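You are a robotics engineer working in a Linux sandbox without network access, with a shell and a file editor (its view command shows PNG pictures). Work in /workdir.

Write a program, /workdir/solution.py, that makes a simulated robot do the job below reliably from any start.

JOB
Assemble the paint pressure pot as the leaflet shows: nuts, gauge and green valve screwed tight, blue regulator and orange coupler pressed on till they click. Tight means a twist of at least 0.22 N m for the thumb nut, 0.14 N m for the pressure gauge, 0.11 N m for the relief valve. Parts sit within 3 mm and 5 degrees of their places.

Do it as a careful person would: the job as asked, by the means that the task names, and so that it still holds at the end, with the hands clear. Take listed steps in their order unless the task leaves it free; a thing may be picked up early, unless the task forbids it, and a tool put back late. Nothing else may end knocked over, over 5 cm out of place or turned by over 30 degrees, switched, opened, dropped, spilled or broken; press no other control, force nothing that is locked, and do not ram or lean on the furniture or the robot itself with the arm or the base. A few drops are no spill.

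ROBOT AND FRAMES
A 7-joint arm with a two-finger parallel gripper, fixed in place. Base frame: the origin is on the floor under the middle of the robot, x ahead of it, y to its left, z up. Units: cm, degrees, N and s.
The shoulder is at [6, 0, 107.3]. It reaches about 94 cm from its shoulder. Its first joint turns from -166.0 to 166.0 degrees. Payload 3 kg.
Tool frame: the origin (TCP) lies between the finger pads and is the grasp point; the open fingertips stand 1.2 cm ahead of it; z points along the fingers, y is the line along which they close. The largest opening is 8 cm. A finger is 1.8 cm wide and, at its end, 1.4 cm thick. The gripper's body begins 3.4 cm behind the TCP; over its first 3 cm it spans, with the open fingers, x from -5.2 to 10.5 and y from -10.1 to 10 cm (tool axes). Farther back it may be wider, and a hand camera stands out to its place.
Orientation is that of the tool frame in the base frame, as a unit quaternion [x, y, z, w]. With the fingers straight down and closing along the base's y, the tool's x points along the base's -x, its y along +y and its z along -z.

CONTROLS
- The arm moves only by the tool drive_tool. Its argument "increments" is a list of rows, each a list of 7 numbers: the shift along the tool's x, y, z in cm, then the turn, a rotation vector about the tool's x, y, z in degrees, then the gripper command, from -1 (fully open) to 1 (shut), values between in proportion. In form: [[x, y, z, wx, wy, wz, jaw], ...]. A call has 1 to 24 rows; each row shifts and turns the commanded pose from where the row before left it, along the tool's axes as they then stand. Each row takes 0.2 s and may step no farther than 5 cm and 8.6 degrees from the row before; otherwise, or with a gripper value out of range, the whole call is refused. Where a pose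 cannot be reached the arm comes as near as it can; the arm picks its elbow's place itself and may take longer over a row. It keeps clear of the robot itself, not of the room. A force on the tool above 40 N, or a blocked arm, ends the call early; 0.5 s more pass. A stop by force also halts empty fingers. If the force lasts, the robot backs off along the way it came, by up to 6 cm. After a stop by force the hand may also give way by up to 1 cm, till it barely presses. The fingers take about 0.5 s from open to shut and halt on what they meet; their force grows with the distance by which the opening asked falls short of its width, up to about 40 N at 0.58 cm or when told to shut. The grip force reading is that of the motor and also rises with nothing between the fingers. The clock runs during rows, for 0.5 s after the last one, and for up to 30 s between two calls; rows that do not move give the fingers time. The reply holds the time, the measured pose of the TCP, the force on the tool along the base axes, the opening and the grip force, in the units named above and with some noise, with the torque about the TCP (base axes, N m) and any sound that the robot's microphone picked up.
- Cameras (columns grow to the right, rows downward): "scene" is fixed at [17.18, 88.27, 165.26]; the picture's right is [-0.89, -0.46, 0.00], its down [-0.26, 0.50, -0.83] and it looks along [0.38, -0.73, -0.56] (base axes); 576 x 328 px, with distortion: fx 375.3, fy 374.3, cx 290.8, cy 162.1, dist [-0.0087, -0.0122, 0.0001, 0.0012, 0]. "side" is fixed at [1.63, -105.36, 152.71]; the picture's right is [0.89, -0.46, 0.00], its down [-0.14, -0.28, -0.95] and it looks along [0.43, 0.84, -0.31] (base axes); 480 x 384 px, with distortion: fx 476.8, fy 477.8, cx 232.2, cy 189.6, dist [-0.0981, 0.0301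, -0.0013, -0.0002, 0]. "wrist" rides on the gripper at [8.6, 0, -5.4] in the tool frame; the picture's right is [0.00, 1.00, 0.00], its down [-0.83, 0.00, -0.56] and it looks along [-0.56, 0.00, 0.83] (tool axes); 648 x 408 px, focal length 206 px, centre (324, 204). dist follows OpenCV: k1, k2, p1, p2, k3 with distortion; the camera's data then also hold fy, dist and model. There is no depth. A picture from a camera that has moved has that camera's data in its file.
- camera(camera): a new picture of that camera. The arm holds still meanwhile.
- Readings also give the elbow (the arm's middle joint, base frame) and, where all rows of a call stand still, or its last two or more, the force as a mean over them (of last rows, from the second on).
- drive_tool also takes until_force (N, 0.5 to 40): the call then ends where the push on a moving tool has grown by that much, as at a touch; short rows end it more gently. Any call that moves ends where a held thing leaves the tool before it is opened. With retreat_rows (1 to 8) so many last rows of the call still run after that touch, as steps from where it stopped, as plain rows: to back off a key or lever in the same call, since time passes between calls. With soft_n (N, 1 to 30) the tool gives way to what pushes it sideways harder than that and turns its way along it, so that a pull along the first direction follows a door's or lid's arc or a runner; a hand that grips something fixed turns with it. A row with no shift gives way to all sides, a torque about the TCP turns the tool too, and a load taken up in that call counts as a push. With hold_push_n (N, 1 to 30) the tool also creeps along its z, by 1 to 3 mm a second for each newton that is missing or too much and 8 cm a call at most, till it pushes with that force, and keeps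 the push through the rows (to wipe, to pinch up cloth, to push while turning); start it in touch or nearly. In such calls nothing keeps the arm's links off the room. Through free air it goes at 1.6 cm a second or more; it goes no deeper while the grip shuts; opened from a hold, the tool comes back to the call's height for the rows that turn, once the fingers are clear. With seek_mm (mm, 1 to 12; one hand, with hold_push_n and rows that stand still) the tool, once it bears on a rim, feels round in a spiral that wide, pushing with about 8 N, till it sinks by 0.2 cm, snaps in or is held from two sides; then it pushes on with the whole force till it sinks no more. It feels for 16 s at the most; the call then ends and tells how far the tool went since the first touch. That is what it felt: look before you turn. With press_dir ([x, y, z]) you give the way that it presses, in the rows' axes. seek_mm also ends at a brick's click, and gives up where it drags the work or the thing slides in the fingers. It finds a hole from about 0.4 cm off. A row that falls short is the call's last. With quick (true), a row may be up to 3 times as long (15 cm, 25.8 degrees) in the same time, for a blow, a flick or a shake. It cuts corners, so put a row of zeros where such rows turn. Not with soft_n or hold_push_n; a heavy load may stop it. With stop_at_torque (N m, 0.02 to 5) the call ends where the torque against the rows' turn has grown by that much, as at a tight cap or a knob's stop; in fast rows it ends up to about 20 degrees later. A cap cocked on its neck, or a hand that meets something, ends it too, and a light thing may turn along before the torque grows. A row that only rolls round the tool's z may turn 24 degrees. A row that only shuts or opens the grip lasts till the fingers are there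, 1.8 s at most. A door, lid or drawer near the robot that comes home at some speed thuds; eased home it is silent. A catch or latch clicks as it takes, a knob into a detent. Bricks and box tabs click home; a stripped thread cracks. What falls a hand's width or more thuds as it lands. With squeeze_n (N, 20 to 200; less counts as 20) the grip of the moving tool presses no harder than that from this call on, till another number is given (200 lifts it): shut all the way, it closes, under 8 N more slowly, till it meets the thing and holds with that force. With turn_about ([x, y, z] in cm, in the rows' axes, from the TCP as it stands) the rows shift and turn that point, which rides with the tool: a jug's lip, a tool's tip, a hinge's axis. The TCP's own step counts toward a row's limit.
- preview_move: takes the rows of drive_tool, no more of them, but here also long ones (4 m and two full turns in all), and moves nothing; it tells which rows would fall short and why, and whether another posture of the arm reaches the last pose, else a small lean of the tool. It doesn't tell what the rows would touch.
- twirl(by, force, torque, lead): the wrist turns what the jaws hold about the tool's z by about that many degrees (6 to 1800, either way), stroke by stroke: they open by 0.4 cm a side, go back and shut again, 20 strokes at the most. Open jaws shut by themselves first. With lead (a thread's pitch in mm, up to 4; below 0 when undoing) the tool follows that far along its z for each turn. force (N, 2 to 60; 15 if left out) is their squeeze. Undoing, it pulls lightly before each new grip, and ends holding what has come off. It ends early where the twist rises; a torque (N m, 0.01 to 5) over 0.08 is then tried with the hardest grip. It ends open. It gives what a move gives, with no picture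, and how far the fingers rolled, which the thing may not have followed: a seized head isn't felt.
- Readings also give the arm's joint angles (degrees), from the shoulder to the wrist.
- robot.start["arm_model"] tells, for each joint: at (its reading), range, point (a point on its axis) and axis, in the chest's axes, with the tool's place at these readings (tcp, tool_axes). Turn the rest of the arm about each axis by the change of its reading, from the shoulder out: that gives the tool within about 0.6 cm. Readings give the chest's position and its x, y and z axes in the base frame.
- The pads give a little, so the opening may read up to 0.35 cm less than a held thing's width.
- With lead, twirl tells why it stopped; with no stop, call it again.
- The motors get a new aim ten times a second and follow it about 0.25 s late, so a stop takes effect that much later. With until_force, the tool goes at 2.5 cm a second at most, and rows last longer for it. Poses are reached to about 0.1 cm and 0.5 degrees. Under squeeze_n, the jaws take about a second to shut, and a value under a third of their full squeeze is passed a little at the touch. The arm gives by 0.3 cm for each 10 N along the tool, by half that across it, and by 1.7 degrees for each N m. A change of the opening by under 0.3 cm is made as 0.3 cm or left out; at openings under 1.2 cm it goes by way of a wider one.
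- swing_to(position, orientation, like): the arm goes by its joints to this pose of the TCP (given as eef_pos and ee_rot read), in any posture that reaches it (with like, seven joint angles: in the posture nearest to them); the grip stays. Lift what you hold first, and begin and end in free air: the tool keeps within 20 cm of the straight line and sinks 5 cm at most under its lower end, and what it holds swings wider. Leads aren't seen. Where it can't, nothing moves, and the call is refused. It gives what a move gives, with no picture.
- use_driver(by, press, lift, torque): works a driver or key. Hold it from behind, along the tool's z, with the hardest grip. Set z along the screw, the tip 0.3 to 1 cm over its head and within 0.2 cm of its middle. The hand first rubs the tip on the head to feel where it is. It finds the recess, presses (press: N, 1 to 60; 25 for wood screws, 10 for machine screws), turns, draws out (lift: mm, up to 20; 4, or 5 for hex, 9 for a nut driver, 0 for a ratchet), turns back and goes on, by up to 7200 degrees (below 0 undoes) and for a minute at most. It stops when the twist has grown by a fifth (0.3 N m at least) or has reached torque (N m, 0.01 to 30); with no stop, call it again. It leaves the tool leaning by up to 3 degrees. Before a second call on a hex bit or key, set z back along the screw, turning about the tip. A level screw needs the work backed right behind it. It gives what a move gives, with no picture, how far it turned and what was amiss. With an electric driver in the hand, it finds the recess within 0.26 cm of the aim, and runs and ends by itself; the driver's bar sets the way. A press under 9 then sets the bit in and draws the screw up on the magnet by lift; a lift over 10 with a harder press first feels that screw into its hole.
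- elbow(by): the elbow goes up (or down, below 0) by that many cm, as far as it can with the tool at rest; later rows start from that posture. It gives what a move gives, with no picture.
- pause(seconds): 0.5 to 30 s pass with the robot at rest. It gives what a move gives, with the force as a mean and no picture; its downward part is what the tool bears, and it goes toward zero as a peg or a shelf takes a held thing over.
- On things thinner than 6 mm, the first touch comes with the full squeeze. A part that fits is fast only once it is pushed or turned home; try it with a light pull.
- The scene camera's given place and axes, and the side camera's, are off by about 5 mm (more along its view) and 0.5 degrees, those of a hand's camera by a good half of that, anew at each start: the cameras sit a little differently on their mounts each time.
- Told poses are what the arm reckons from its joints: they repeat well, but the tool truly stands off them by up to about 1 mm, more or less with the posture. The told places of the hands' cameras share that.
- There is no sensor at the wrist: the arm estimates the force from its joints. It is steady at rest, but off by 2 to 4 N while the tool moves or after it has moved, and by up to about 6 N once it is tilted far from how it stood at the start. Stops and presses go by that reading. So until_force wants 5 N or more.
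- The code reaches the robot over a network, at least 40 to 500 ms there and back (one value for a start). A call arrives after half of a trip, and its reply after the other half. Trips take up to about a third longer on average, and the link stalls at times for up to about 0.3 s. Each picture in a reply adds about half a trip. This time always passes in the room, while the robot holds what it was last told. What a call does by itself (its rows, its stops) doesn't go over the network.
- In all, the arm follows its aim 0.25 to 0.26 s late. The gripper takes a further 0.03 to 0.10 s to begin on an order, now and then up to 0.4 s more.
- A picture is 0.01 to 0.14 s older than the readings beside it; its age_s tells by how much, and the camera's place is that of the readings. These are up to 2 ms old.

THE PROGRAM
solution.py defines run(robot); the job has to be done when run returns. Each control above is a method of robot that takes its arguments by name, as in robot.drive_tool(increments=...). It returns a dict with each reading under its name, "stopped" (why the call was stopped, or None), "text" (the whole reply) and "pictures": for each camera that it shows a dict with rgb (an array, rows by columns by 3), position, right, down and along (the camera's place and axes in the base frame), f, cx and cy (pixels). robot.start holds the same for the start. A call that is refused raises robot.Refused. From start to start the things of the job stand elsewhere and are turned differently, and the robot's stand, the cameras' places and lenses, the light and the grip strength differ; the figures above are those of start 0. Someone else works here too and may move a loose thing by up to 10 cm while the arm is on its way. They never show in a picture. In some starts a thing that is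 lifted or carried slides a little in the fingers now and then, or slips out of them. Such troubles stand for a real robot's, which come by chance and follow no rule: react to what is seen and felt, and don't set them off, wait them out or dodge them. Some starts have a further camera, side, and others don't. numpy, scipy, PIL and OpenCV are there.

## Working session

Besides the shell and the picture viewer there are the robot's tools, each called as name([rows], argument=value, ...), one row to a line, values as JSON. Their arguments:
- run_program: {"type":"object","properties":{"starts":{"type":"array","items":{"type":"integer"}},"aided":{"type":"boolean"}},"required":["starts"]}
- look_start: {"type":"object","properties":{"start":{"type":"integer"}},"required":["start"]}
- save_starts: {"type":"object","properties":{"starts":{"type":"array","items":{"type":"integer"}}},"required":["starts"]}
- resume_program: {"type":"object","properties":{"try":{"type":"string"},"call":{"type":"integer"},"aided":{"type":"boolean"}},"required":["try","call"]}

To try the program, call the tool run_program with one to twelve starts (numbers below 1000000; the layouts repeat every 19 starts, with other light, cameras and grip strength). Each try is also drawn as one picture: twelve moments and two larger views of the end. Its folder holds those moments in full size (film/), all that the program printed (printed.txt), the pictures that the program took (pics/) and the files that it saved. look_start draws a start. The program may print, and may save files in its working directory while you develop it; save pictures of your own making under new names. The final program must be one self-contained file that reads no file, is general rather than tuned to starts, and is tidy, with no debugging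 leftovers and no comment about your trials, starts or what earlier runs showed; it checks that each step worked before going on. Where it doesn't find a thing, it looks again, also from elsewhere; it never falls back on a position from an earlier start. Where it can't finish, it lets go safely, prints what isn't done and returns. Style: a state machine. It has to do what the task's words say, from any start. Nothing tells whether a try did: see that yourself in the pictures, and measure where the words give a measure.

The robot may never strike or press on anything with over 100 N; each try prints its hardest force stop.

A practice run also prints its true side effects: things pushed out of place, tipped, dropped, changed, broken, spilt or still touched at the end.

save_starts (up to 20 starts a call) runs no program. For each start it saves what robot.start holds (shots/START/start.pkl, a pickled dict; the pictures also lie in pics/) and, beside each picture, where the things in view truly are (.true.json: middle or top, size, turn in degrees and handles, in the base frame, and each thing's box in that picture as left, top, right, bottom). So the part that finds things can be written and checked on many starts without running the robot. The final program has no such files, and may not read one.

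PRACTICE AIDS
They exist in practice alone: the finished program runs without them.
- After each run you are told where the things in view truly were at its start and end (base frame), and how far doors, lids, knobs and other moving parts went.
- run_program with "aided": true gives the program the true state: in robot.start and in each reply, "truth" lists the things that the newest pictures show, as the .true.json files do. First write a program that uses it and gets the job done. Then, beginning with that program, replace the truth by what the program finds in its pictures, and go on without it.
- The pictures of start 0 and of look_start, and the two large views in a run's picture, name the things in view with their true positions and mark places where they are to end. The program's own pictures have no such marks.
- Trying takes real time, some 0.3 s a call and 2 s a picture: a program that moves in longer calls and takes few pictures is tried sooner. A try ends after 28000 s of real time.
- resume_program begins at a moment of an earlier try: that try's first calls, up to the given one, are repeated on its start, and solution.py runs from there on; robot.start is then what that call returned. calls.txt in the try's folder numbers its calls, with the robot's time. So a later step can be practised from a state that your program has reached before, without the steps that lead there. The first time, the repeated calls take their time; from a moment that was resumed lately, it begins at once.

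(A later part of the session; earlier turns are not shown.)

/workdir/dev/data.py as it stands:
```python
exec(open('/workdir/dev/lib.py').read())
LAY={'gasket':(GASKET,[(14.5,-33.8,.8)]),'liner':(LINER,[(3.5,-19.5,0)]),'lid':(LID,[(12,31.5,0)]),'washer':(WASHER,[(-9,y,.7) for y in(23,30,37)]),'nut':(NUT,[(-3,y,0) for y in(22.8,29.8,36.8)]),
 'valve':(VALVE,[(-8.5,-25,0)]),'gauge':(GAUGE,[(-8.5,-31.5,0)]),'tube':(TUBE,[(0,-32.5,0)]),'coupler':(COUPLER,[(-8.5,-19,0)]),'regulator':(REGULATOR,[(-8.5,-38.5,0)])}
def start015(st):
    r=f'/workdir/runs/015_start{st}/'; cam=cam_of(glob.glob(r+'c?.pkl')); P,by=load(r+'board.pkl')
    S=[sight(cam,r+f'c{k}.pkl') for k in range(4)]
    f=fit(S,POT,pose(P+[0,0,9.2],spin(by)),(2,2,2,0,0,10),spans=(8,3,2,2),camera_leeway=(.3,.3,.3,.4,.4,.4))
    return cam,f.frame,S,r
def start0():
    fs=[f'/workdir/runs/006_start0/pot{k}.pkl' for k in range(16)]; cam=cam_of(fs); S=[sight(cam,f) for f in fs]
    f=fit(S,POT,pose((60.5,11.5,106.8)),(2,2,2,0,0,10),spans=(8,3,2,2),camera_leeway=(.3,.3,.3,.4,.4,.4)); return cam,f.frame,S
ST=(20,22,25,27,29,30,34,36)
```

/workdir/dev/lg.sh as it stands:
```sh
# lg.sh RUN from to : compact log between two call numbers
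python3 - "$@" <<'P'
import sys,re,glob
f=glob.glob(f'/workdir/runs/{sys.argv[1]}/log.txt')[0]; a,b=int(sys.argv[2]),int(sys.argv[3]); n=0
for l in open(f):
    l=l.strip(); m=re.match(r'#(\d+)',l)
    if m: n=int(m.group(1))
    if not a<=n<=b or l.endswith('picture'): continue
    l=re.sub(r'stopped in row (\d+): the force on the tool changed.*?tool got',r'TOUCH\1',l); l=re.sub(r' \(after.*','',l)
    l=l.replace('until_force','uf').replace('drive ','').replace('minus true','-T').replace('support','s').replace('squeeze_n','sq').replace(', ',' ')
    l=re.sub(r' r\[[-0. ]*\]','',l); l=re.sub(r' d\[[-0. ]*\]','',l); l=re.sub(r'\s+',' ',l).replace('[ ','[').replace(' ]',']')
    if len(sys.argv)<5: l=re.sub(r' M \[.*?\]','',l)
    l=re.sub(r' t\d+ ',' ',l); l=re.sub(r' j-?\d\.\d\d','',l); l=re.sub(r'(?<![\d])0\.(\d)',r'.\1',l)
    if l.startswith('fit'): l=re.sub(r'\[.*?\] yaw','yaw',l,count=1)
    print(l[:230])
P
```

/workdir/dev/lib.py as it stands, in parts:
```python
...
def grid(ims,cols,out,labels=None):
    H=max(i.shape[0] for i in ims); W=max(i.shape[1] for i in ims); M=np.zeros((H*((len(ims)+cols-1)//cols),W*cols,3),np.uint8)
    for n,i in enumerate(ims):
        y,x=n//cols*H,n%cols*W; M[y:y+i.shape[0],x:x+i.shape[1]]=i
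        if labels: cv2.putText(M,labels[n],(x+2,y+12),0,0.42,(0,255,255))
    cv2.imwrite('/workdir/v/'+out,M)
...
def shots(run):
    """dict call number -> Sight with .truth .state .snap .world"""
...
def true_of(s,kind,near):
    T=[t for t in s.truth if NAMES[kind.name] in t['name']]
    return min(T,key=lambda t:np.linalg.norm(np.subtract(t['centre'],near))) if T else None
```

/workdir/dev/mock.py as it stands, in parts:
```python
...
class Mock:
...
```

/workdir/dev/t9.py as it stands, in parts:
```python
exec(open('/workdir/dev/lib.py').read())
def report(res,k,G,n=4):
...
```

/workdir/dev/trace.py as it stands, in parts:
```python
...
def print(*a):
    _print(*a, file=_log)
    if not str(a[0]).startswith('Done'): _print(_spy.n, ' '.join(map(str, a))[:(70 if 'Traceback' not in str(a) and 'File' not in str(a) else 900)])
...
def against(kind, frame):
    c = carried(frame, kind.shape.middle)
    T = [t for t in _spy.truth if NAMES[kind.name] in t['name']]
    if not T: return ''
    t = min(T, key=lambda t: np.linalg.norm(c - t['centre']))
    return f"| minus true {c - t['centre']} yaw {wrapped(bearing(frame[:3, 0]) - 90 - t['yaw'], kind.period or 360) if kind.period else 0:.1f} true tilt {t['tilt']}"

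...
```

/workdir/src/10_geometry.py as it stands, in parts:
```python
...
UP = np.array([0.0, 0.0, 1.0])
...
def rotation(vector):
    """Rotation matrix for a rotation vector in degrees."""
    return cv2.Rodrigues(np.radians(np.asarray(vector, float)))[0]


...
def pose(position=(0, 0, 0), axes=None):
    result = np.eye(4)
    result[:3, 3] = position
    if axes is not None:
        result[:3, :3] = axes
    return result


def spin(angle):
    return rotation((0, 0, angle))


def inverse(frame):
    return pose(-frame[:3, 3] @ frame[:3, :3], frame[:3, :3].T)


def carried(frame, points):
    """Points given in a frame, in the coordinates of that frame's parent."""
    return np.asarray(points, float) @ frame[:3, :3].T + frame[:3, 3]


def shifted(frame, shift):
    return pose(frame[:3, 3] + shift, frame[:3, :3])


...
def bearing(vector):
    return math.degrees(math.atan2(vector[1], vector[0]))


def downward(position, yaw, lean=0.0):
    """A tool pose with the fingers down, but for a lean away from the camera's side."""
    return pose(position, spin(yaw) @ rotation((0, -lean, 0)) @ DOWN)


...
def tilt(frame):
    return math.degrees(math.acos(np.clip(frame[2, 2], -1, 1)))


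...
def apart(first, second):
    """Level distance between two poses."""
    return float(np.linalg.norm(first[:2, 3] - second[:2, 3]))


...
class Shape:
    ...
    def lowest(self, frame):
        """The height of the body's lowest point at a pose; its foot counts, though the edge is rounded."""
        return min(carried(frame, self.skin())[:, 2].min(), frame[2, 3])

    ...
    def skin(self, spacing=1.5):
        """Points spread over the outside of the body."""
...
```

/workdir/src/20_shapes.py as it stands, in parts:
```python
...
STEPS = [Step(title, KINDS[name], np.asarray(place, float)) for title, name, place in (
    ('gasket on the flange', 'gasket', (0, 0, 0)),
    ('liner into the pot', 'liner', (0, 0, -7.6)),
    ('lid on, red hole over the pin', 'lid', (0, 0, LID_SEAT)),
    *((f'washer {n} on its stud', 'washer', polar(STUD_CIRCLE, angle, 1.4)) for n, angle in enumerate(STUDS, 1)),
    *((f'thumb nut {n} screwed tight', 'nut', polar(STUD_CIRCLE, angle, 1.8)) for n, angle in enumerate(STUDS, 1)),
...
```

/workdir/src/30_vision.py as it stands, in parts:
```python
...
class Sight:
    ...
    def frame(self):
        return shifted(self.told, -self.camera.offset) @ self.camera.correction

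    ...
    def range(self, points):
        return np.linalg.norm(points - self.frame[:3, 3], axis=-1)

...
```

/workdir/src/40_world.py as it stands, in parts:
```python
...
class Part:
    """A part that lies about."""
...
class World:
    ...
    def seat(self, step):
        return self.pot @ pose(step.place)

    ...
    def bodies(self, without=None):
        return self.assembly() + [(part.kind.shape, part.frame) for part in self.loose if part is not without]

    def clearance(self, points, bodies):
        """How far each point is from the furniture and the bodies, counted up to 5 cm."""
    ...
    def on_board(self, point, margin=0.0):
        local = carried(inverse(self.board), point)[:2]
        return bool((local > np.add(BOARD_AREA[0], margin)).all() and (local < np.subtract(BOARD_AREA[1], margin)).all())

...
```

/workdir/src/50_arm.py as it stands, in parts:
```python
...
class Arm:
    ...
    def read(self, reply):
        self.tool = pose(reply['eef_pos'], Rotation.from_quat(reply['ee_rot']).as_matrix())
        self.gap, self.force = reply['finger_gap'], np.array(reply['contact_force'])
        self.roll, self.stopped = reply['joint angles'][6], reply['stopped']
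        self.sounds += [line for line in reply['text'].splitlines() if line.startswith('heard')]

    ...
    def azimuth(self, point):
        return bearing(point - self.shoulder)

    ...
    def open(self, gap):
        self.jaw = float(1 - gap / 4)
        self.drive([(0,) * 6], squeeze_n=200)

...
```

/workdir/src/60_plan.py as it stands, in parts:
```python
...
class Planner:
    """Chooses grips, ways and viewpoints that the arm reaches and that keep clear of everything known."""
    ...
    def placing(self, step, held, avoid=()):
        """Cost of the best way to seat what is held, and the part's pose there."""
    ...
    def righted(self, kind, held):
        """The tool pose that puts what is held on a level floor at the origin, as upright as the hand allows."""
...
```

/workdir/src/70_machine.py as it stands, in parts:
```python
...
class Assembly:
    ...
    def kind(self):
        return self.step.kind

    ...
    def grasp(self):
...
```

run_program(starts=[66,67,68,69,70,71], aided=true)

```text
start 66: the program ran to its end; ended at 960 s after 454 calls; force stops 0; side effects: none; picture: runs/021_start66/film.png
truly, at the start (base frame, cm): lid gasket middle [65.3, 19.6, 98.7], turned -45.0 degrees; pot liner middle [47.4, 21.9, 102.3], turned -45.0 degrees; pot lid middle [17.3, 64.0, 99.9], turned -45.0 degrees; brass washer middle [-1.4, 53.0, 98.5], turned -45.0 degrees; brass washer middle [3.5, 48.1, 98.5], turned -45.0 degrees; brass washer middle [8.5, 43.1, 98.5], turned -45.0 degrees; pickup tube middle [54.1, 10.3, 104.8], turned -45.0 degrees; thumb nut middle [2.9, 57.2, 98.9], turned -45.0 degrees; thumb nut middle [7.9, 52.2, 98.9], turned -45.0 degrees; thumb nut middle [12.8, 47.3, 98.9], turned -45.0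 degrees; pressure gauge middle [47.4, 4.9, 99.8], turned -45.0 degrees; relief valve middle [42.8, 9.5, 99.6], turned -45.0 degrees; air regulator middle [52.3, 0.0, 100.2], turned -45.0 degrees; hose coupler middle [38.5, 13.8, 99.4], turned -45.0 degrees; leaflet middle [47.5, 49.6, 115.4], turned -45.0 degrees; pressure pot body middle [31.1, 33.2, 103.6], turned -45.0 degrees
truly, at the end (base frame, cm): lid gasket middle [31.4, 33.4, 107.1], turned -31.0 degrees; pot liner middle [47.4, 21.9, 102.3], turned -45.0 degrees; pot lid middle [31.4, 33.5, 109.7], turned -45.0 degrees; brass washer middle [-1.4, 53.0, 98.5], turned -45.0 degrees; brass washer middle [3.5, 48.1, 98.5], turned -45.0 degrees; brass washer middle [37.1, 39.1, 108.4], turned -45.0 degrees; pickup tube middle [58.0, 14.5, 101.3], turned 166.0 degrees; thumb nut middle [2.9, 57.2, 98.9], turned -45.0 degrees; thumb nut middle [37.2, 39.3, 109.9], turned 65.0 degrees; thumb nut middle [13.0, 47.2, 98.9], turned -45.0 degrees; pressure gauge middle [30.2, 38.1, 112.2], turned 124.0 degrees; relief valve middle [54.2, 17.0, 98.7], turned -109.0 degrees; air regulator middle [36.0, 32.3, 112.7], turned -46.0 degrees; hose coupler middle [38.5, 13.8, 99.4], turned -45.0 degrees; leaflet middle [47.5, 49.6, 115.4], turned -45.0 degrees; pressure pot body middle [31.4, 33.5, 103.6], turned -46.0 degrees
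truly, parts that move: palm sander switch turns from 0 (shut) to 50 (open) degrees: -0 at the start, -0 to -0 on the way, -0 at the end; cordless driver battery catch turns from 0 (shut) to 20 (open) degrees: -0 at the start, -0 to -0 on the way, -0 at the end
80 CARRY: practice drop of the nut
152 CARRY: practice drop of the valve
181 APPROACH: there is no room to grip the valve
189 APPROACH: there is no room to grip the valve
197 APPROACH: there is no room to grip the valve
205 APPROACH: there is no room to grip the valve
213 APPROACH: there is no room to grip the valve
221 APPROACH: there is no room to grip the valve
229 APPROACH: there is no room to grip the valve
229 SKIP valve
241 CARRY: practice drop of the gauge
305 CARRY: practice drop of the tube
335 APPROACH: there is no room to grip the tube
343 APPROACH: there is no room to grip the tube
351 APPROACH: there is no room to grip the tube
399 APPROACH: there is no room to grip the tube
407 APPROACH: there is no room to grip the tube
415 APPROACH: there is no room to grip the tube
423 APPROACH: there is no room to grip the tube
423 SKIP tube
454 The pot is assembled.
calls 454 t 960 cpu 93

start 67: the program ran to its end; ended at 784 s after 391 calls; force stops 0; side effects: none; picture: runs/021_start67/film.png
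truly, at the start (base frame, cm): lid gasket middle [60.0, -22.3, 98.7], turned -90.0 degrees; pot liner middle [49.0, -8.0, 102.3], turned -90.0 degrees; pot lid middle [57.5, 43.0, 99.9], turned -90.0 degrees; brass washer middle [36.5, 48.5, 98.5], turned -90.0 degrees; brass washer middle [36.5, 41.5, 98.5], turned -90.0 degrees; brass washer middle [36.5, 34.5, 98.5], turned -90.0 degrees; pickup tube middle [45.5, -21.0, 104.8], turned -90.0 degrees; thumb nut middle [42.5, 48.3, 98.9], turned -90.0 degrees; thumb nut middle [42.5, 41.3, 98.9], turned -90.0 degrees; thumb nut middle [42.5, 34.3, 98.9], turned -90.0 degrees; pressure gauge middle [37.0, -20.0, 99.8], turned -90.0 degrees; relief valve middle [37.0, -13.5, 99.6], turned -90.0 degrees; air regulator middle [37.0, -27.0, 100.2], turned -90.0 degrees; hose coupler middle [37.0, -7.5, 99.4], turned -90.0 degrees; pressure pot body middle [45.5, 11.5, 103.6], turned -90.0 degrees; leaflet middle [68.7, 11.5, 115.4], turned -90.0 degrees
truly, at the end (base frame, cm): lid gasket middle [45.9, 11.1, 107.1], turned -80.0 degrees; pot liner middle [49.0, -8.0, 102.3], turned -90.0 degrees; pot lid middle [45.6, 11.5, 109.7], turned -91.0 degrees; brass washer middle [36.5, 48.5, 98.5], turned -90.0 degrees; brass washer middle [36.5, 41.5, 98.5], turned -90.0 degrees; brass washer middle [53.7, 11.5, 108.4], turned -70.0 degrees; pickup tube middle [45.6, 11.5, 107.4], turned -146.0 degrees; thumb nut middle [42.5, 48.3, 98.9], turned -90.0 degrees; thumb nut middle [45.3, 37.9, 98.8], turned -134.0 degrees; thumb nut middle [53.9, 11.5, 109.9], turned -2.0 degrees; pressure gauge middle [48.0, 15.6, 112.2], turned 52.0 degrees; relief valve middle [40.9, 11.6, 112.0], turned 26.0 degrees; air regulator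 middle [47.9, 7.4, 112.7], turned -121.0 degrees; hose coupler middle [45.6, 11.5, 115.4], turned -90.0 degrees; pressure pot body middle [45.6, 11.5, 103.6], turned -90.0 degrees; leaflet middle [68.7, 11.5, 115.4], turned -90.0 degrees
truly, parts that move: palm sander switch turns from 0 (shut) to 50 (open) degrees: -0 at the start, -0 to -0 on the way, -0 at the end
25 CARRY: practice drop of the gasket
64 CARRY: practice drop of the lid
127 CARRY: practice drop of the nut
239 CARRY: practice drop of the gauge
299 CARRY: practice drop of the tube
391 The pot is assembled.
calls 391 t 784 cpu 42

start 68: the program ran to its end; ended at 835 s after 435 calls; force stops 0; side effects: none; picture: runs/021_start68/film.png
truly, at the start (base frame, cm): lid gasket middle [72.3, 19.6, 98.7], turned -45.0 degrees; pot liner middle [54.4, 21.9, 102.3], turned -45.0 degrees; pot lid middle [24.4, 64.0, 99.9], turned -45.0 degrees; brass washer middle [5.6, 53.0, 98.5], turned -45.0 degrees; brass washer middle [10.6, 48.1, 98.5], turned -45.0 degrees; brass washer middle [15.5, 43.1, 98.5], turned -45.0 degrees; pickup tube middle [61.2, 10.3, 104.8], turned -45.0 degrees; thumb nut middle [10.0, 57.2, 98.9], turned -45.0 degrees; thumb nut middle [14.9, 52.2, 98.9], turned -45.0 degrees; thumb nut middle [19.9, 47.3, 98.9], turned -45.0 degrees; pressure gauge middle [54.4, 5.0, 99.8], turned -45.0 degrees; relief valve middle [49.8, 9.6, 99.6], turned -45.0 degrees; air regulator middle [59.4, 0.0, 100.2], turned -45.0 degrees; hose coupler middle [45.6, 13.8, 99.4], turned -45.0 degrees
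truly, at the end (base frame, cm): lid gasket middle [38.2, 33.7, 107.1], turned -46.0 degrees; pot liner middle [38.3, 33.9, 103.9], turned -45.0 degrees; pot lid middle [38.2, 33.9, 109.7], turned -49.0 degrees; brass washer middle [5.6, 53.0, 98.5], turned -45.0 degrees; brass washer middle [10.6, 48.1, 98.5], turned -45.0 degrees; brass washer middle [44.3, 39.1, 108.4], turned -49.0 degrees; pickup tube middle [38.2, 33.8, 107.4], turned 10.0 degrees; thumb nut middle [44.5, 39.2, 109.9], turned 16.0 degrees; thumb nut middle [16.1, 51.8, 98.9], turned -42.0 degrees; thumb nut middle [25.8, 46.7, 98.9], turned -49.0 degrees; pressure gauge middle [37.4, 38.5, 112.2], turned 162.0 degrees; relief valve middle [34.7, 30.8, 112.0], turned 136.0 degrees; air regulator middle [42.7, 32.3, 112.7], turned -4.0 degrees; hose coupler middle [38.3, 33.9, 115.4], turned -49.0 degrees
truly, parts that move: palm sander switch turns from 0 (shut) to 50 (open) degrees: -0 at the start, -0 to -0 on the way, -0 at the end; cordless driver battery catch turns from 0 (shut) to 20 (open) degrees: -0 at the start, -0 to -0 on the way, -0 at the end
29 CARRY: practice drop of the gasket
69 CARRY: practice drop of the liner
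153 CARRY: practice drop of the nut
275 INSERT: the gauge does not go in
323 CARRY: practice drop of the tube
397 CARRY: practice drop of the regulator
435 The pot is assembled.
calls 435 t 835 cpu 52

start 69: the program ran to its end; ended at 926 s after 427 calls; force stops 0; side effects: none; picture: runs/021_start69/film.png
truly, at the start (base frame, cm): lid gasket middle [75.9, 30.2, 98.7], turned -45.0 degrees; pot liner middle [58.0, 32.5, 102.3], turned -45.0 degrees; pot lid middle [27.9, 74.6, 99.9], turned -45.0 degrees; brass washer middle [9.2, 63.6, 98.5], turned -45.0 degrees; brass washer middle [14.1, 58.7, 98.5], turned -45.0 degrees; brass washer middle [19.1, 53.7, 98.5], turned -45.0 degrees; pickup tube middle [64.7, 20.9, 104.8], turned -45.0 degrees; thumb nut middle [13.5, 67.8, 98.9], turned -45.0 degrees; thumb nut middle [18.5, 62.8, 98.9], turned -45.0 degrees; thumb nut middle [23.4, 57.9, 98.9], turned -45.0 degrees; pressure gauge middle [58.0, 15.6, 99.8], turned -45.0 degrees; relief valve middle [53.4, 20.2, 99.6], turned -45.0 degrees; air regulator middle [62.9, 10.6, 100.2], turned -45.0 degrees; hose coupler middle [49.1, 24.4, 99.4], turned -45.0 degrees; pressure pot body middle [41.7, 43.8, 103.6], turned -45.0 degrees
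truly, at the end (base frame, cm): lid gasket middle [41.8, 43.8, 107.1], turned -46.0 degrees; pot liner middle [58.0, 32.5, 102.3], turned -45.0 degrees; pot lid middle [41.8, 43.9, 109.7], turned -45.0 degrees; brass washer middle [9.2, 63.6, 98.5], turned -45.0 degrees; brass washer middle [14.1, 58.7, 98.5], turned -45.0 degrees; brass washer middle [47.5, 49.7, 108.4], turned -45.0 degrees; pickup tube middle [41.7, 43.8, 107.4], turned 122.0 degrees; thumb nut middle [13.5, 67.8, 98.9], turned -45.0 degrees; thumb nut middle [18.5, 62.8, 98.9], turned -45.0 degrees; thumb nut middle [47.4, 49.8, 109.9], turned 99.0 degrees; pressure gauge middle [40.5, 48.4, 112.2], turned 61.0 degrees; relief valve middle [38.5, 40.6, 112.0], turned 123.0 degrees; air regulator middle [58.5, 20.3, 99.2], turned 13.0 degrees; hose coupler middle [41.7, 43.8, 115.4], turned -43.0 degrees; pressure pot body middle [41.8, 43.9, 103.6], turned -45.0 degrees
truly, parts that move: palm sander switch turns from 0 (shut) to 50 (open) degrees: -0 at the start, -0 to -0 on the way, -0 at the end; cordless driver battery catch turns from 0 (shut) to 20 (open) degrees: -0 at the start, -0 to -0 on the way, -0 at the end
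25 CARRY: practice drop of the gasket
164 CARRY: practice drop of the valve
265 CARRY: practice drop of the tube
310 CARRY: practice drop of the coupler
357 CARRY: practice drop of the regulator
367 APPROACH: there is no room to grip the regulator
375 APPROACH: there is no room to grip the regulator
383 APPROACH: there is no room to grip the regulator
391 APPROACH: there is no room to grip the regulator
399 APPROACH: there is no room to grip the regulator
407 APPROACH: there is no room to grip the regulator
415 APPROACH: there is no room to grip the regulator
423 APPROACH: there is no room to grip the regulator
423 SKIP regulator
427 The pot is assembled.
calls 427 t 926 cpu 67

start 70: the program ran to its end; ended at 953 s after 435 calls; force stops 0; side effects: none; picture: runs/021_start70/film.png
truly, at the start (base frame, cm): lid gasket middle [65.3, 19.6, 98.7], turned -45.0 degrees; pot liner middle [47.4, 21.9, 102.3], turned -45.0 degrees; pot lid middle [17.3, 64.0, 99.9], turned -45.0 degrees; brass washer middle [-1.4, 53.0, 98.5], turned -45.0 degrees; brass washer middle [3.5, 48.1, 98.5], turned -45.0 degrees; brass washer middle [8.5, 43.1, 98.5], turned -45.0 degrees; pickup tube middle [54.1, 10.3, 104.8], turned -45.0 degrees; thumb nut middle [2.9, 57.2, 98.9], turned -45.0 degrees; thumb nut middle [7.9, 52.2, 98.9], turned -45.0 degrees; thumb nut middle [12.8, 47.3, 98.9], turned -45.0 degrees; pressure gauge middle [47.4, 5.0, 99.8], turned -45.0 degrees; relief valve middle [42.8, 9.6, 99.6], turned -45.0 degrees; air regulator middle [52.3, 0.0, 100.2], turned -45.0 degrees; hose coupler middle [38.5, 13.8, 99.4], turned -45.0 degrees
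truly, at the end (base frame, cm): lid gasket middle [31.2, 33.2, 107.1], turned -30.0 degrees; pot liner middle [47.4, 21.9, 102.3], turned -45.0 degrees; pot lid middle [31.1, 33.3, 109.7], turned -45.0 degrees; brass washer middle [-1.4, 53.0, 98.5], turned -45.0 degrees; brass washer middle [36.9, 38.9, 108.4], turned -45.0 degrees; brass washer middle [8.5, 43.2, 98.5], turned -45.0 degrees; pickup tube middle [31.1, 33.2, 107.4], turned -11.0 degrees; thumb nut middle [2.9, 57.2, 98.9], turned -45.0 degrees; thumb nut middle [36.9, 38.8, 109.9], turned -83.0 degrees; thumb nut middle [25.1, 46.1, 98.8], turned -1.0 degrees; pressure gauge middle [29.9, 37.8, 112.2], turned 61.0 degrees; relief valve middle [53.8, 16.7, 98.7], turned -78.0 degrees; air regulator middle [35.7, 32.1, 112.7], turned -27.0 degrees; hose coupler middle [31.1, 33.3, 115.4], turned -45.0 degrees
truly, parts that move: palm sander switch turns from 0 (shut) to 50 (open) degrees: -0 at the start, -0 to -0 on the way, -0 at the end
69 CARRY: practice drop of the washer
99 CARRY: practice drop of the nut
114 CARRY: stopped in row 14: the held thing left the tool; the commanded 
116 CARRY: the nut does not sit in the hand as it should
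189 CARRY: practice drop of the valve
218 APPROACH: there is no room to grip the valve
226 APPROACH: there is no room to grip the valve
234 APPROACH: there is no room to grip the valve
242 APPROACH: there is no room to grip the valve
250 APPROACH: there is no room to grip the valve
258 APPROACH: there is no room to grip the valve
266 APPROACH: there is no room to grip the valve
266 SKIP valve
320 CARRY: practice drop of the tube
393 CARRY: practice drop of the regulator
435 The pot is assembled.
calls 435 t 953 cpu 68

start 71: the program ran to its end; ended at 869 s after 422 calls; force stops 0; side effects: pp tube was dropped, not set down; pp gauge was dropped, not set down; pp regulator was dropped, not set down; picture: runs/021_start71/film.png
truly, at the start (base frame, cm): lid gasket middle [75.9, 23.1, 98.7], turned -45.0 degrees; pot liner middle [58.0, 25.5, 102.3], turned -45.0 degrees; pot lid middle [27.9, 67.5, 99.9], turned -45.0 degrees; brass washer middle [9.2, 56.6, 98.5], turned -45.0 degrees; brass washer middle [14.1, 51.6, 98.5], turned -45.0 degrees; brass washer middle [19.1, 46.7, 98.5], turned -45.0 degrees; pickup tube middle [64.7, 13.8, 104.8], turned -45.0 degrees; thumb nut middle [13.5, 60.7, 98.9], turned -45.0 degrees; thumb nut middle [18.5, 55.7, 98.9], turned -45.0 degrees; thumb nut middle [23.4, 50.8, 98.9], turned -45.0 degrees; pressure gauge middle [58.0, 8.5, 99.8], turned -45.0 degrees; relief valve middle [53.4, 13.1, 99.6], turned -45.0 degrees; air regulator middle [62.9, 3.5, 100.2], turned -45.0 degrees; hose coupler middle [49.1, 17.3, 99.4], turned -45.0 degrees; pressure pot body middle [41.7, 36.8, 103.6], turned -45.0 degrees
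truly, at the end (base frame, cm): lid gasket middle [41.8, 36.7, 107.1], turned -31.0 degrees; pot liner middle [58.0, 25.6, 102.3], turned -45.0 degrees; pot lid middle [41.7, 36.7, 109.7], turned -46.0 degrees; brass washer middle [9.2, 56.6, 98.5], turned -45.0 degrees; brass washer middle [14.1, 51.6, 98.5], turned -45.0 degrees; brass washer middle [47.6, 42.3, 108.4], turned -47.0 degrees; pickup tube middle [51.3, 20.2, 98.4], turned -91.0 degrees; thumb nut middle [13.5, 60.7, 98.9], turned -45.0 degrees; thumb nut middle [47.7, 42.5, 109.9], turned 52.0 degrees; thumb nut middle [26.4, 57.1, 98.9], turned 2.0 degrees; pressure gauge middle [60.9, 14.9, 99.8], turned 176.0 degrees; relief valve middle [38.3, 33.5, 112.0], turned 50.0 degrees; air regulator middle [46.2, 35.4, 112.7], turned -45.0 degrees; hose coupler middle [49.1, 17.3, 99.4], turned -45.0 degrees; pressure pot body middle [41.7, 36.8, 103.6], turned -46.0 degrees
truly, parts that move: palm sander switch turns from 0 (shut) to 50 (open) degrees: -0 at the start, -0 to -0 on the way, -0 at the end
44 CARRY: practice drop of the lid
105 CARRY: practice drop of the nut
220 CARRY: practice drop of the gauge
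230 APPROACH: there is no room to grip the gauge
238 APPROACH: there is no room to grip the gauge
246 APPROACH: there is no room to grip the gauge
254 APPROACH: there is no room to grip the gauge
262 APPROACH: there is no room to grip the gauge
270 APPROACH: there is no room to grip the gauge
278 APPROACH: there is no room to grip the gauge
286 APPROACH: there is no room to grip the gauge
286 SKIP gauge
299 CARRY: practice drop of the tube
315 APPROACH: there is no room to grip the tube
323 APPROACH: there is no room to grip the tube
331 APPROACH: there is no room to grip the tube
339 APPROACH: there is no room to grip the tube
347 APPROACH: there is no room to grip the tube
355 APPROACH: there is no room to grip the tube
363 APPROACH: there is no room to grip the tube
371 APPROACH: there is no room to grip the tube
371 SKIP tube
384 CARRY: practice drop of the regulator
422 The pot is assembled.
calls 422 t 869 cpu 117
```

```bash
cd /workdir; for s in 66 67 68 69 70 71; do echo "--- $s"; grep -E "practice drop|examined|no room|SKIP" runs/021_start$s/log.txt | sed 's/^ *//; s/minus true/-T/g; s/  */ /g; s/examined .*=>/ex/' | cut -c1-200 | awk '{ if ($0 ~ /no room/) {n++; if(n>1) skip=1} else if ($0 ~ /practice|SKIP/) {n=0; skip=0}; if(!skip) print }'; done
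```

```text
--- 66
CARRY: practice drop of the nut
CARRY: practice drop of the valve
APPROACH: there is no room to grip the valve
SKIP valve
CARRY: practice drop of the gauge
CARRY: practice drop of the tube
APPROACH: there is no room to grip the tube
SKIP tube
--- 67
CARRY: practice drop of the gasket
CARRY: practice drop of the lid
CARRY: practice drop of the nut
CARRY: practice drop of the gauge
CARRY: practice drop of the tube
--- 68
CARRY: practice drop of the gasket
CARRY: practice drop of the liner
CARRY: practice drop of the nut
CARRY: practice drop of the tube
CARRY: practice drop of the regulator
--- 69
CARRY: practice drop of the gasket
CARRY: practice drop of the valve
CARRY: practice drop of the tube
CARRY: practice drop of the coupler
CARRY: practice drop of the regulator
APPROACH: there is no room to grip the regulator
SKIP regulator
--- 70
CARRY: practice drop of the washer
CARRY: practice drop of the nut
CARRY: practice drop of the valve
APPROACH: there is no room to grip the valve
SKIP valve
CARRY: practice drop of the tube
CARRY: practice drop of the regulator
--- 71
CARRY: practice drop of the lid
CARRY: practice drop of the nut
CARRY: practice drop of the gauge
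APPROACH: there is no room to grip the gauge
SKIP gauge
CARRY: practice drop of the tube
APPROACH: there is no room to grip the tube
SKIP tube
CARRY: practice drop of the regulator
```

```bash
cd /workdir; cat > dev/t11.py <<'P'
"""belief against truth at the last picture of each examine"""
exec(open('/workdir/dev/lib.py').read())
for run in sys.argv[1].split(','):
    S=shots(run); ns=sorted(S); print('---',run); last=None
    for a,b in zip(ns,ns[1:]+[None]):
        if S[a].state!='examine' or b is None or (S[b].state=='examine' and b-a<=2 and ns.index(b)-start<3 if (start:=globals().get('st',0)) is not None else 0): 
            continue
    k=0
    while k<len(ns):
        if S[ns[k]].state=='examine':
            j=k
            while j<len(ns) and j<k+3 and S[ns[j]].state=='examine': j+=1
            if j<len(ns):
                w=S[ns[j]].world; w0=S[ns[k]].world; B=inverse(w.board); s=S[ns[k]]
                for p in w.loose:
                    if not any(q.kind is p.kind and np.allclose(q.frame,p.frame) for q in w0.loose) and (p.toppled or S[ns[j]].state!='x'):
                        t=true_of(s,p.kind,p.middle)
                        if t and (p.toppled or t['tilt']>3 or np.linalg.norm(p.middle-t['centre'])>.4):
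                            line=f"{p.kind.name} at {carried(B,p.middle).round(1)} tilt {tilt(p.frame):.0f} axis {(B[:3,:3]@p.frame[:3,2]).round(2)} off {(p.middle-t['centre']).round(1)} true tilt {t['tilt']}"
                            if line[:22]!=last: print(ns[k],line,'->',S[ns[j]].state)
                            last=line[:22]
            k=j
        else: k+=1
P
python3 dev/t11.py 021_start66,021_start67,021_start68,021_start69,021_start70,021_start71
```

```text
--- 021_start66
158 valve at [-11.2 -23.1   1.1] tilt 80 axis [-0.73  0.66  0.17] off [ 0.1  0.  -0. ] true tilt 80 -> approach
177 valve at [  4.8 -27.9   1.1] tilt 80 axis [-0.76  0.63  0.17] off [ 0.1 -0.  -0.1] true tilt 80 -> examine
201 valve at [  4.7 -27.8   1.1] tilt 80 axis [-0.75  0.64  0.17] off [ 0. -0. -0.] true tilt 80 -> examine
217 valve at [  4.8 -27.9   1.1] tilt 80 axis [-0.74  0.65  0.17] off [ 0.1 -0.  -0.1] true tilt 80 -> examine
225 valve at [  4.8 -27.8   1.1] tilt 80 axis [-0.76  0.63  0.17] off [ 0.  0. -0.] true tilt 80 -> approach
311 tube at [ -8.7 -28.7   0.9] tilt 88 axis [-0.98  0.17  0.03] off [0.  0.  0.1] true tilt 88 -> approach
331 tube at [  2.1 -23.5   0.9] tilt 88 axis [ 0.51 -0.86  0.03] off [-8.8  3.7 -2.8] true tilt 68 -> examine
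339 tube at [  1.9 -23.6   0.9] tilt 88 axis [ 0.57 -0.82  0.03] off [-8.8  3.5 -2.8] true tilt 68 -> examine
347 tube at [  2.  -23.6   0.9] tilt 88 axis [ 0.56 -0.83  0.03] off [-8.7  3.6 -2.8] true tilt 68 -> examine
395 tube at [-9.  29.9  7.1] tilt 178 axis [ 0.03  0.   -1.  ] off [-54.5  33.4   3.4] true tilt 68 -> examine
403 tube at [-9.  30.   7.1] tilt 178 axis [ 0.03  0.   -1.  ] off [-54.5  33.4   3.4] true tilt 68 -> examine
--- 021_start67
--- 021_start68
--- 021_start69
271 tube at [ -8.8 -35.5   0.9] tilt 88 axis [-0.94 -0.34  0.03] off [ 0.1 -0.   0. ] true tilt 88 -> approach
363 regulator at [ -4.9 -28.5   1.6] tilt 90 axis [0.51 0.86 0.  ] off [ 0.1 -0.1 -0.1] true tilt 90 -> examine
--- 021_start70
195 valve at [-10.8 -23.4   1.1] tilt 80 axis [-0.92  0.34  0.17] off [ 0.   0.1 -0.1] true tilt 80 -> approach
214 valve at [  4.4 -27.8   1.1] tilt 80 axis [-0.79  0.58  0.17] off [ 0.1  0.  -0.1] true tilt 80 -> examine
230 valve at [  4.5 -27.8   1.1] tilt 80 axis [-0.78  0.6   0.17] off [ 0.1  0.  -0.1] true tilt 80 -> examine
238 valve at [  4.4 -27.8   1.1] tilt 80 axis [-0.78  0.6   0.17] off [ 0.1  0.  -0.1] true tilt 80 -> examine
--- 021_start71
226 gauge at [ -2.  -29.1   2.3] tilt 180 axis [ 0.  0. -1.] off [-0.  -0.1  0. ] true tilt 180 -> examine
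234 gauge at [ -1.9 -29.    2.2] tilt 180 axis [ 0.  0. -1.] off [-0. -0.  0.] true tilt 180 -> examine
242 gauge at [ -2.  -29.    2.2] tilt 180 axis [ 0.  0. -1.] off [-0. -0. -0.] true tilt 180 -> examine
250 gauge at [ -1.9 -29.    2.2] tilt 180 axis [ 0.  0. -1.] off [-0. -0.  0.] true tilt 180 -> examine
258 gauge at [ -2.  -29.    2.2] tilt 180 axis [ 0.  0. -1.] off [-0. -0.  0.] true tilt 180 -> examine
274 gauge at [ -2.  -29.1   2.2] tilt 180 axis [ 0.  0. -1.] off [-0.  -0.1 -0. ] true tilt 180 -> examine
282 gauge at [ -1.9 -29.    2.2] tilt 180 axis [ 0.  0. -1.] off [-0. -0.  0.] true tilt 180 -> approach
305 tube at [ -8.5 -14.3   7.2] tilt 180 axis [ 0.  0. -1.] off [-5.5  0.5  6.3] true tilt 88 -> examine
311 tube at [ -4.9 -18.5   0.9] tilt 88 axis [-0.66  0.75  0.03] off [0.  0.  0.1] true tilt 88 -> examine
319 tube at [ -8.5 -14.3   7.1] tilt 180 axis [ 0.  0. -1.] off [-5.4  0.4  6.3] true tilt 88 -> examine
327 tube at [ -4.9 -18.5   0.9] tilt 88 axis [-0.66  0.75  0.03] off [-0.   0.   0.1] true tilt 88 -> examine
335 tube at [ -8.6 -14.2   7.1] tilt 180 axis [ 0.  0. -1.] off [-5.6  0.5  6.3] true tilt 88 -> examine
343 tube at [ -4.9 -18.5   0.9] tilt 88 axis [-0.66  0.75  0.03] off [0.  0.  0.1] true tilt 88 -> examine
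351 tube at [ -8.5 -14.2   7.2] tilt 180 axis [ 0.  0. -1.] off [-5.6  0.5  6.3] true tilt 88 -> examine
359 tube at [ -4.9 -18.5   1. ] tilt 88 axis [-0.66  0.75  0.03] off [0.  0.  0.1] true tilt 88 -> examine
367 tube at [ -8.6 -14.2   7.1] tilt 180 axis [ 0.  0. -1.] off [-5.6  0.5  6.3] true tilt 88 -> approach
```

```bash
cd /workdir; bash dev/lg.sh 021_start66 163 176 | cut -c1-200; echo; bash dev/lg.sh 021_start66 316 330 | cut -c1-200
```

```text
#163 n16 d[7.61 -2.93 9.38] r[5. -10. -58.] -> [32.3 8.61 106.1] F [-.8 .2 1.5] gap 3.81 J7 21.5
part True [41.52 9.21 98.32] yaw -175.1 tilt 80.0 | -T [.11 .05 -.04] yaw .0 true tilt 80
== grasp green relief valve screwed tight
#165 n3 d[-3.05 -.12 3.95] r[-0. 0. -2.] -> [35.31 8.67 102.11] F [.4 -.2 2.3] gap 3.81 J7 18.8
part True [41.48 9.14 98.32] yaw -175.8 tilt 80.0 | -T [.07 0. -.04] yaw .0 true tilt 80
#167 n7 d[-2.09 .04 2.66] uf=7 -> [37.38 8.84 99.49] F [.5 -.7 1.2] gap 3.81 J7 18.0
#168 n5 d[-.37 -0. .51] uf=7 -> [37.71 8.96 98.95] F [-.8 -.4 1.4] gap 3.81 J7 18.3
#169 n1 sq=30 -> [37.75 8.94 98.96] F [-.3 .1 1.5] gap 2.4 J7 18.3
#170 n8 d[0. 0. -4.] uf=13 -> [37.7 8.94 102.98] F [-.1 -.7 .0] gap 2.4 J7 18.1
== set_down green relief valve screwed tight
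#171 n15 d[-21.6 6.81 -12.46] r[0. 56. -0.] -> [55.17 16.93 105.34] F [.6 1.2 -1.0] gap 2.4 J7 7.1
#172 n7 d[-2.49 .09 1.7] uf=7 -> [55.22 17.0 102.27] F [.0 1.3 -.5] gap 2.4 J7 6.8
#173 n11 d[-.99 .03 .75] uf=5 -> [55.13 17.04 101.36] F [-.2 1.6 .2] gap 2.4 J7 5.5 TOUCH11
#174 n1 sq=200 -> [55.13 17.04 101.36] F [-.2 1.5 -.1] gap 3.81 J7 5.5
#175 n8 d[3.69 0. -1.54] uf=7 -> [54.35 16.97 105.24] F [-1.0 -.7 -.4] gap 3.81 J7 6.6
== choose green relief valve screwed tight
== examine green relief valve screwed tight
#176 n9 d[3.47 .47 -10.28] r[8. -44. -13.] -> [57.66 17.77 115.9] F [-.3 -1.4 .8] gap 3.81 J7 -.7

#316 n21 d[8.44 -6.94 8.62] r[5. -9. -96.] -> [35.59 -.11 105.71] F [-1.4 -.9 2.5] gap 3.6 J7 -31.4
part True [51.19 10.94 98.22] yaw -144.6 tilt 88.0 | -T [.06 .01 .07] yaw .0 true tilt 88
== grasp pickup tube through the lid
#318 n3 d[-2.99 -.04 4.02] -> [38.14 1.73 101.9] F [-.2 -.3 2.3] gap 3.6 J7 -29.7
part True [51.19 10.88 98.22] yaw -144.8 tilt 88.0 | -T [.05 -.04 .07] yaw .0 true tilt 88
#320 n8 d[-2.13 -.04 2.7] uf=7 -> [40.12 3.08 99.37] F [.2 .6 2.0] gap 3.6 J7 -28.3
#321 n4 d[-.27 -.01 .51] uf=7 -> [40.39 3.29 98.88] F [-.2 1.0 2.4] gap 3.6 J7 -28.7
#322 n1 sq=30 -> [40.38 3.28 98.88] F [-.2 .9 2.4] gap 2.16 J7 -28.7
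#323 n1 sq=200 -> [40.38 3.28 98.88] F [.0 1.1 2.5] gap 2.16 J7 -28.7
#324 n12 d[-.4 .04 -5.69] uf=13 -> [40.34 3.23 104.52] F [-1.5 .2 1.7] gap 2.16 J7 -28.3
== carry pickup tube through the lid
== set_down pickup tube through the lid
#325 n15 d[-12.59 -2.1 -15.71] r[0. 60. 0.] -> [51.88 8.69 115.38] F [.0 .9 2.3] gap 2.16 J7 -19.7
#326 n10 d[-3.96 .02 2.65] uf=7 -> [51.93 8.71 110.52] F [-.3 2.2 1.8] gap 2.16 J7 -18.2
#327 n11 d[-.99 .03 .69] uf=5 -> [51.96 8.76 109.41] F [-.4 1.2 2.0] gap 2.16 J7 -17.5
#328 n1 sq=200 -> [51.91 8.63 109.4] F [-.7 .9 2.0] gap 3.57 J7 -17.5
#329 n8 d[3.74 0. -1.41] uf=7 -> [51.14 8.15 113.31] F [-.9 .7 2.1] gap 3.57 J7 -19.2
== choose pickup tube through the lid
== examine pickup tube through the lid
#330 n15 d[1.34 .17 -6.93] r[-13. -43. 21.] -> [55.99 10.74 120.09] F [-1.6 .3 2.6] gap 3.57 J7 .1
```

```bash
cd /workdir; python3 - <<'P'
exec(open('/workdir/dev/lib.py').read())
S=shots('021_start66'); print([(n,s.state) for n,s in S.items() if 150<n<182 or 305<n<335])
ims=[];L=[]
for n in [n for n in S if 163<n<178 or 316<n<332][:8]:
    ims.append(cv2.resize(np.ascontiguousarray(S[n].raw[::-1,::-1,::-1]),None,fx=.75,fy=.75)); L.append(f'{n} {S[n].state}')
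grid(ims,3,'a.png',L)
P
```

```text
[(156, 'search'), (158, 'examine'), (160, 'examine'), (162, 'examine'), (164, 'approach'), (166, 'grasp'), (177, 'examine'), (179, 'examine'), (181, 'examine'), (309, 'search'), (311, 'examine'), (313, 'examine'), (315, 'examine'), (317, 'approach'), (319, 'grasp'), (331, 'examine'), (333, 'examine')]
```

```bash
cd /workdir; bash dev/lg.sh 021_start70 104 130 | cut -c1-190; echo; bash dev/lg.sh 019_start63 407 412 | cut -c1-190; grep -h "left the tool" runs/017*/*.txt | cut -c1-200 | head
```

```text
#104 n3 d[-.05 -.03 5.01] -> [7.78 52.27 104.17] F [.7 -.4 -1.0] gap 4.48 J7 76.1
part False [7.74 52.3 97.5] yaw 26.9 tilt .0 | -T [4.44 2.5 -.04] yaw -19.1 true tilt 0
== choose thumb nut 1 screwed tight
== approach thumb nut 1 screwed tight
#106 n11 d[-2.4 -6.34 -5.05] r[0. -0. -40.] -> [12.74 47.46 109.25] F [1.0 .5 -.2] gap 4.48 J7 24.4
part True [12.79 47.41 97.5] yaw 28.2 tilt .0 | -T [-.11 .11 -.04] yaw -17.8 true tilt 0
== grasp thumb nut 1 screwed tight
#108 n3 d[-.01 -.07 5.04] r[-0. -0. 3.] -> [12.82 47.37 104.2] F [.8 .4 -.6] gap 4.48 J7 28.1
part True [12.79 47.41 97.5] yaw 28.0 tilt .0 | -T [-.11 .11 -.04] yaw -18.0 true tilt 0
#110 n8 d[-.02 .05 3.44] r[-0. 0. 1.] uf=7 -> [12.75 47.46 100.8] F [1.7 -2.3 .0] gap 4.48 J7 29.5
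#111 n5 d[.01 -.06 .6] uf=7 -> [12.81 47.47 100.21] F [1.4 -.1 -1.3] gap 4.48 J7 30.3
#112 n1 sq=30 -> [12.8 47.47 100.21] F [1.5 -.3 -.8] gap 3.0 J7 30.7
#113 n8 d[.01 -0. -4.] uf=13 -> [12.84 47.43 104.17] F [1.8 -1.3 -2.3] gap 3.0 J7 28.7
== carry thumb nut 1 screwed tight
#114 n24 d[12.63 -15.2 -9.48] r[0. -0. -137.] -> [26.3 42.74 115.16] F [-1.0 1.1 .2] gap 1.0 J7 -63.0 stopped in row 14: the held thing left the tool; the commanded pose is now the measured 
CARRY: stopped in row 14: the held thing left the tool; the commanded pose is now the measured one
== recover thumb nut 1 screwed tight
== carry thumb nut 1 screwed tight
#115 n13 d[10.42 -2. 1.49] r[0. 0. -60.] -> [36.74 38.89 113.73] F [.5 -1.3 .0] gap .0 J7 -132.0
held False change [0. 0. 0.] [0. 0. 0.] [36.77 38.89 111.03] yaw 165.2 tilt .1 | -T [11.67 -7.21 13.59] yaw 4.2 true tilt 90
CARRY: the nut does not sit in the hand as it should
== recover thumb nut 1 screwed tight
#117 n1 sq=200 -> [36.74 38.89 113.74] F [.5 -1.3 .0] gap 4.48 J7 -132.0
#118 n8 d[.02 -.02 -4.] uf=13 -> [36.71 38.92 117.73] F [.6 -2.0 -2.3] gap 4.48 J7 -132.0
== choose thumb nut 1 screwed tight
== approach thumb nut 1 screwed tight
#119 n17 d[-32.22 -14.27 8.44] r[-0. -0. -7.] -> [3.17 49.79 109.17] F [1.2 .5 -.9] gap 4.48 J7 -101.3
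part True [3.15 49.88 97.5] yaw 28.2 tilt .0 | -T [-.15 .08 -.04] yaw -17.8 true tilt 0
== grasp thumb nut 1 screwed tight
#121 n3 d[.04 -.12 5.] r[0. 0. -1.] -> [3.19 49.93 104.22] F [1.8 -1.7 -.3] gap 4.48 J7 -100.4
part True [3.21 49.91 97.5] yaw 27.6 tilt .0 | -T [-.09 .11 -.04] yaw -18.4 true tilt 0
#123 n8 d[.01 0. 3.41] r[-0. -0. 1.] uf=7 -> [3.21 49.92 100.82] F [1.5 -.1 -2.8] gap 4.48 J7 -98.6
#124 n5 d[-0. .01 .62] uf=7 -> [3.21 49.94 100.18] F [1.5 -.4 .1] gap 4.48 J7 -98.1
#125 n1 sq=30 -> [3.21 49.94 100.19] F [1.8 -.5 .0] gap 3.0 J7 -98.1
#126 n8 d[.01 .02 -4.] uf=13 -> [3.2 49.93 104.18] F [1.7 -1.5 -1.6] gap 3.0 J7 -99.7
== carry thumb nut 1 screwed tight
#127 n17 d[32.69 13.29 -9.33] r[-0. 0. 12.] -> [36.83 39.04 113.54] F [-.1 -.6 -1.5] gap 3.0 J7 -126.9
held True change [-0. -.14 -.02] [-.35 -.54 .6] [36.82 38.86 110.84] yaw 15.9 tilt .5 | -T [-.09 .06 -.1] yaw -18.1 true tilt 0
fit CLOSED_LID yaw 45.5 tilt .0 moved [-.02 -.03 .05] s .87 count 127
== insert thumb nut 1 screwed tight
#129 n1 d[-.07 -.12 .23] r[-0. -1. 0.] uf=7 -> [36.79 39.22 113.34] F [.8 -2.5 -.5] gap 3.0 J7 -126.3
#130 n1 d[-.01 .09 .27] uf=7 -> [36.82 39.11 113.1] F [.1 -.1 -1.4] gap 3.0 J7 -126.4

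#407 n8 d[.06 -.06 3.46] uf=7 -> [64.72 27.88 111.37] F [.1 .2 1.9] gap 3.54 J7 -62.1
#408 n4 d[-.07 .01 .56] uf=7 -> [64.73 27.97 110.77] F [-.6 -.1 1.5] gap 3.54 J7 -62.0
#409 n1 sq=200 -> [64.75 28.01 110.77] F [.0 -.4 2.0] gap 2.12 J7 -62.1
#410 n12 d[.02 -.01 -5.7] uf=13 -> [64.75 28.0 116.45] F [-.7 2.1 -.7] gap 2.12 J7 -62.4
== carry pickup tube through the lid
#411 n17 d[-23.02 23.11 -10.37] r[-0. 0. 1.] -> [53.69 39.16 128.17] F [-1.6 .6 -1.3] gap .0 J7 -47.2 stopped in row 9: the held thing left the tool; the commanded pose is now the measured o
CARRY: stopped in row 9: the held thing left the tool; the commanded pose is now the measured one
== recover pickup tube through the lid
#412 n1 sq=200 -> [53.68 39.14 128.18] F [-1.9 .7 .3] gap 3.6 J7 -47.4
   STOP stopped in row 4: the held thing left the tool; the commanded pose is now the measured one [ 56.05   4.24 118.78] 0.0 284.9 ['heard: thud']
   STOP stopped in row 1: the held thing left the tool; the commanded pose is now the measured one [ 54.14  24.29 114.46] 0.0 226.3 []
   STOP stopped in row 1: the held thing left the tool; the commanded pose is now the measured one [ 58.18  25.05 111.18] 0.0 31.8 []
```

```bash
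cd /workdir; cat > dev/mc.py <<'P'
"""Monte Carlo of fallen parts: python3 dev/mc.py kinds n"""
import sys
ARGS=sys.argv[1:]; sys.argv=['x']
exec(open('/workdir/dev/mock.py').read().split("if __name__")[0])
def scene(L,name,rng):
    m=Mock(L); w=m.w; k=[i for i,s in enumerate(STEPS) if s.kind.name==name]; k=rng.choice(k); step=STEPS[k]
    w.done=STEPS[:k]
    for s in STEPS[:k+1]:
        p=min((p for p in w.loose if p.kind is s.kind),key=lambda p:apart(p.frame,w.pot)); w.loose.remove(p)
    kind=p.kind; sk=kind.shape.skin(0.8)
    while True:
        u=rng.uniform(0,1); at=p.frame[:3,3]*(1-u)+w.seat(step)[:3,3]*u+rng.normal(0,3,3)
        tl=rng.choice([kind.lying,kind.lying,0,180] if name in('nut','gauge') else [kind.lying] if name in ('tube','liner') else [kind.lying,kind.lying,0]) if kind.topples else 0
        R=spin(rng.uniform(0,360))@rotation((0,tl,0))@spin(kind.period/2); f=pose((*at[:2],0),R)@pose(-kind.shape.middle); f=shifted(f,(w.floor-kind.shape.lowest(f))*UP)
        pts=carried(f,sk); up=pts[pts[:,2]>w.floor+.15]
        if w.on_board(at,1) and w.clearance(up,w.bodies()).min()>.1: break
    part=Part(kind,f); w.loose.append(part); m.arm.tool=downward((*at[:2],115),m.arm.azimuth(at)); m.arm.gap=kind.opening
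    return m,w,step,part
if __name__=='__main__' and ARGS:
  rng=np.random.default_rng(1)
  for name in ARGS[0].split(','):
    C=Counter(); T=time.time(); ex=[]
    for n in range(int(ARGS[1])):
        m,w,step,part=scene(n%19,name,rng); pl=Planner(m.arm,w); g=pl.grasp(part,step,[]); loc=carried(inverse(w.board),part.middle); r=np.hypot(*loc[:2])
        tl=int(round(tilt(part.frame)/90))*90
        if g is None: c='none near' if r<15.5 else 'none'
        elif not part.toppled: c='ok' if pl.placing(step,inverse(g)@part.frame)[0]<np.inf else 'relocate'
        elif name=='tube': c='ok' if pl.placing(step,inverse(g)@part.frame)[0]<np.inf else 'relocate'
        else:
            held=inverse(g)@part.frame; res=tilt(pl.righted(part.kind,held)@held); c='ok' if res<14 or tl==180 else 'relocate'
        C[tl,c]+=1
        if c=='none': ex.append((n%19,*loc[:2].round().astype(int).tolist(),tl,int(bearing(w.board[:3,:3].T@part.frame[:3,2]))))
    print(name,sorted(C.items()),round(time.time()-T),'s',ex[:8])
P
export OMP_NUM_THREADS=1; timeout 500 python3 dev/mc.py washer,nut,valve,gauge 57 > /tmp/a.txt 2>&1 & timeout 500 python3 dev/mc.py tube,coupler,regulator,liner 57 > /tmp/b.txt 2>&1; wait; cat /tmp/a.txt /tmp/b.txt | sed "s/'//g"
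```

```text
washer [((0, none near), 8), ((0, ok), 49)] 131 s []
nut [((0, none near), 6), ((0, ok), 4), ((0, relocate), 3), ((90, none), 1), ((90, none near), 6), ((90, ok), 9), ((90, relocate), 11), ((180, none near), 2), ((180, ok), 15)] 39 s [(17, -1, 20, 90, -145)]
valve [((0, none near), 3), ((0, ok), 13), ((0, relocate), 5), ((90, none), 15), ((90, none near), 11), ((90, ok), 5), ((90, relocate), 5)] 51 s [(3, -10, -14, 90, 32), (9, -2, -23, 90, -75), (13, -6, -15, 90, 121), (15, -1, -17, 90, 159), (17, -5, -17, 90, 81), (2, -7, -16, 90, 158), (8, -8, -29, 90, 19), (10, -10, -23, 90, 5)]
gauge [((0, none near), 2), ((0, ok), 10), ((0, relocate), 2), ((90, none), 10), ((90, none near), 3), ((90, ok), 5), ((90, relocate), 5), ((180, none), 1), ((180, none near), 6), ((180, ok), 13)] 131 s [(5, -7, -14, 90, 79), (10, -4, -34, 90, -79), (16, -6, -16, 180, 37), (17, -6, -22, 90, -170), (1, -2, -24, 90, -78), (4, 0, -17, 90, 120), (5, -6, -26, 90, -116), (18, -3, -19, 90, -127)]
tube [((90, none), 23), ((90, none near), 12), ((90, ok), 2), ((90, relocate), 20)] 17 s [(1, 0, -19, 90, 94), (10, -2, -24, 90, -108), (11, 0, -20, 90, 116), (12, -5, -21, 90, 68), (15, -5, -15, 90, 142), (16, 2, -21, 90, -49), (17, 1, -21, 90, 102), (18, 8, -27, 90, -114)]
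coupler [((0, none near), 7), ((0, ok), 12), ((90, none), 4), ((90, none near), 22), ((90, relocate), 12)] 52 s [(1, -2, -17, 90, 39), (13, -4, -19, 90, -179), (2, -4, -15, 90, 16), (11, -8, -14, 90, 130)]
regulator [((0, ok), 11), ((90, none), 9), ((90, none near), 7), ((90, ok), 22), ((90, relocate), 8)] 32 s [(12, 0, -19, 90, 146), (13, -6, -33, 90, 40), (1, -6, -29, 90, -76), (11, 4, -16, 90, 31), (12, -4, -29, 90, 35), (1, 5, -16, 90, 10), (10, -5, -28, 90, -59), (17, 2, -21, 90, 59)]
liner [((90, none), 49), ((90, none near), 8)] 29 s [(0, -2, -19, 90, -54), (1, 6, -16, 90, -171), (2, -1, -19, 90, 31), (3, 3, -21, 90, 10), (6, 3, -20, 90, 89), (7, 7, -17, 90, 9), (8, 0, -19, 90, 13), (9, 6, -21, 90, 18)]
```

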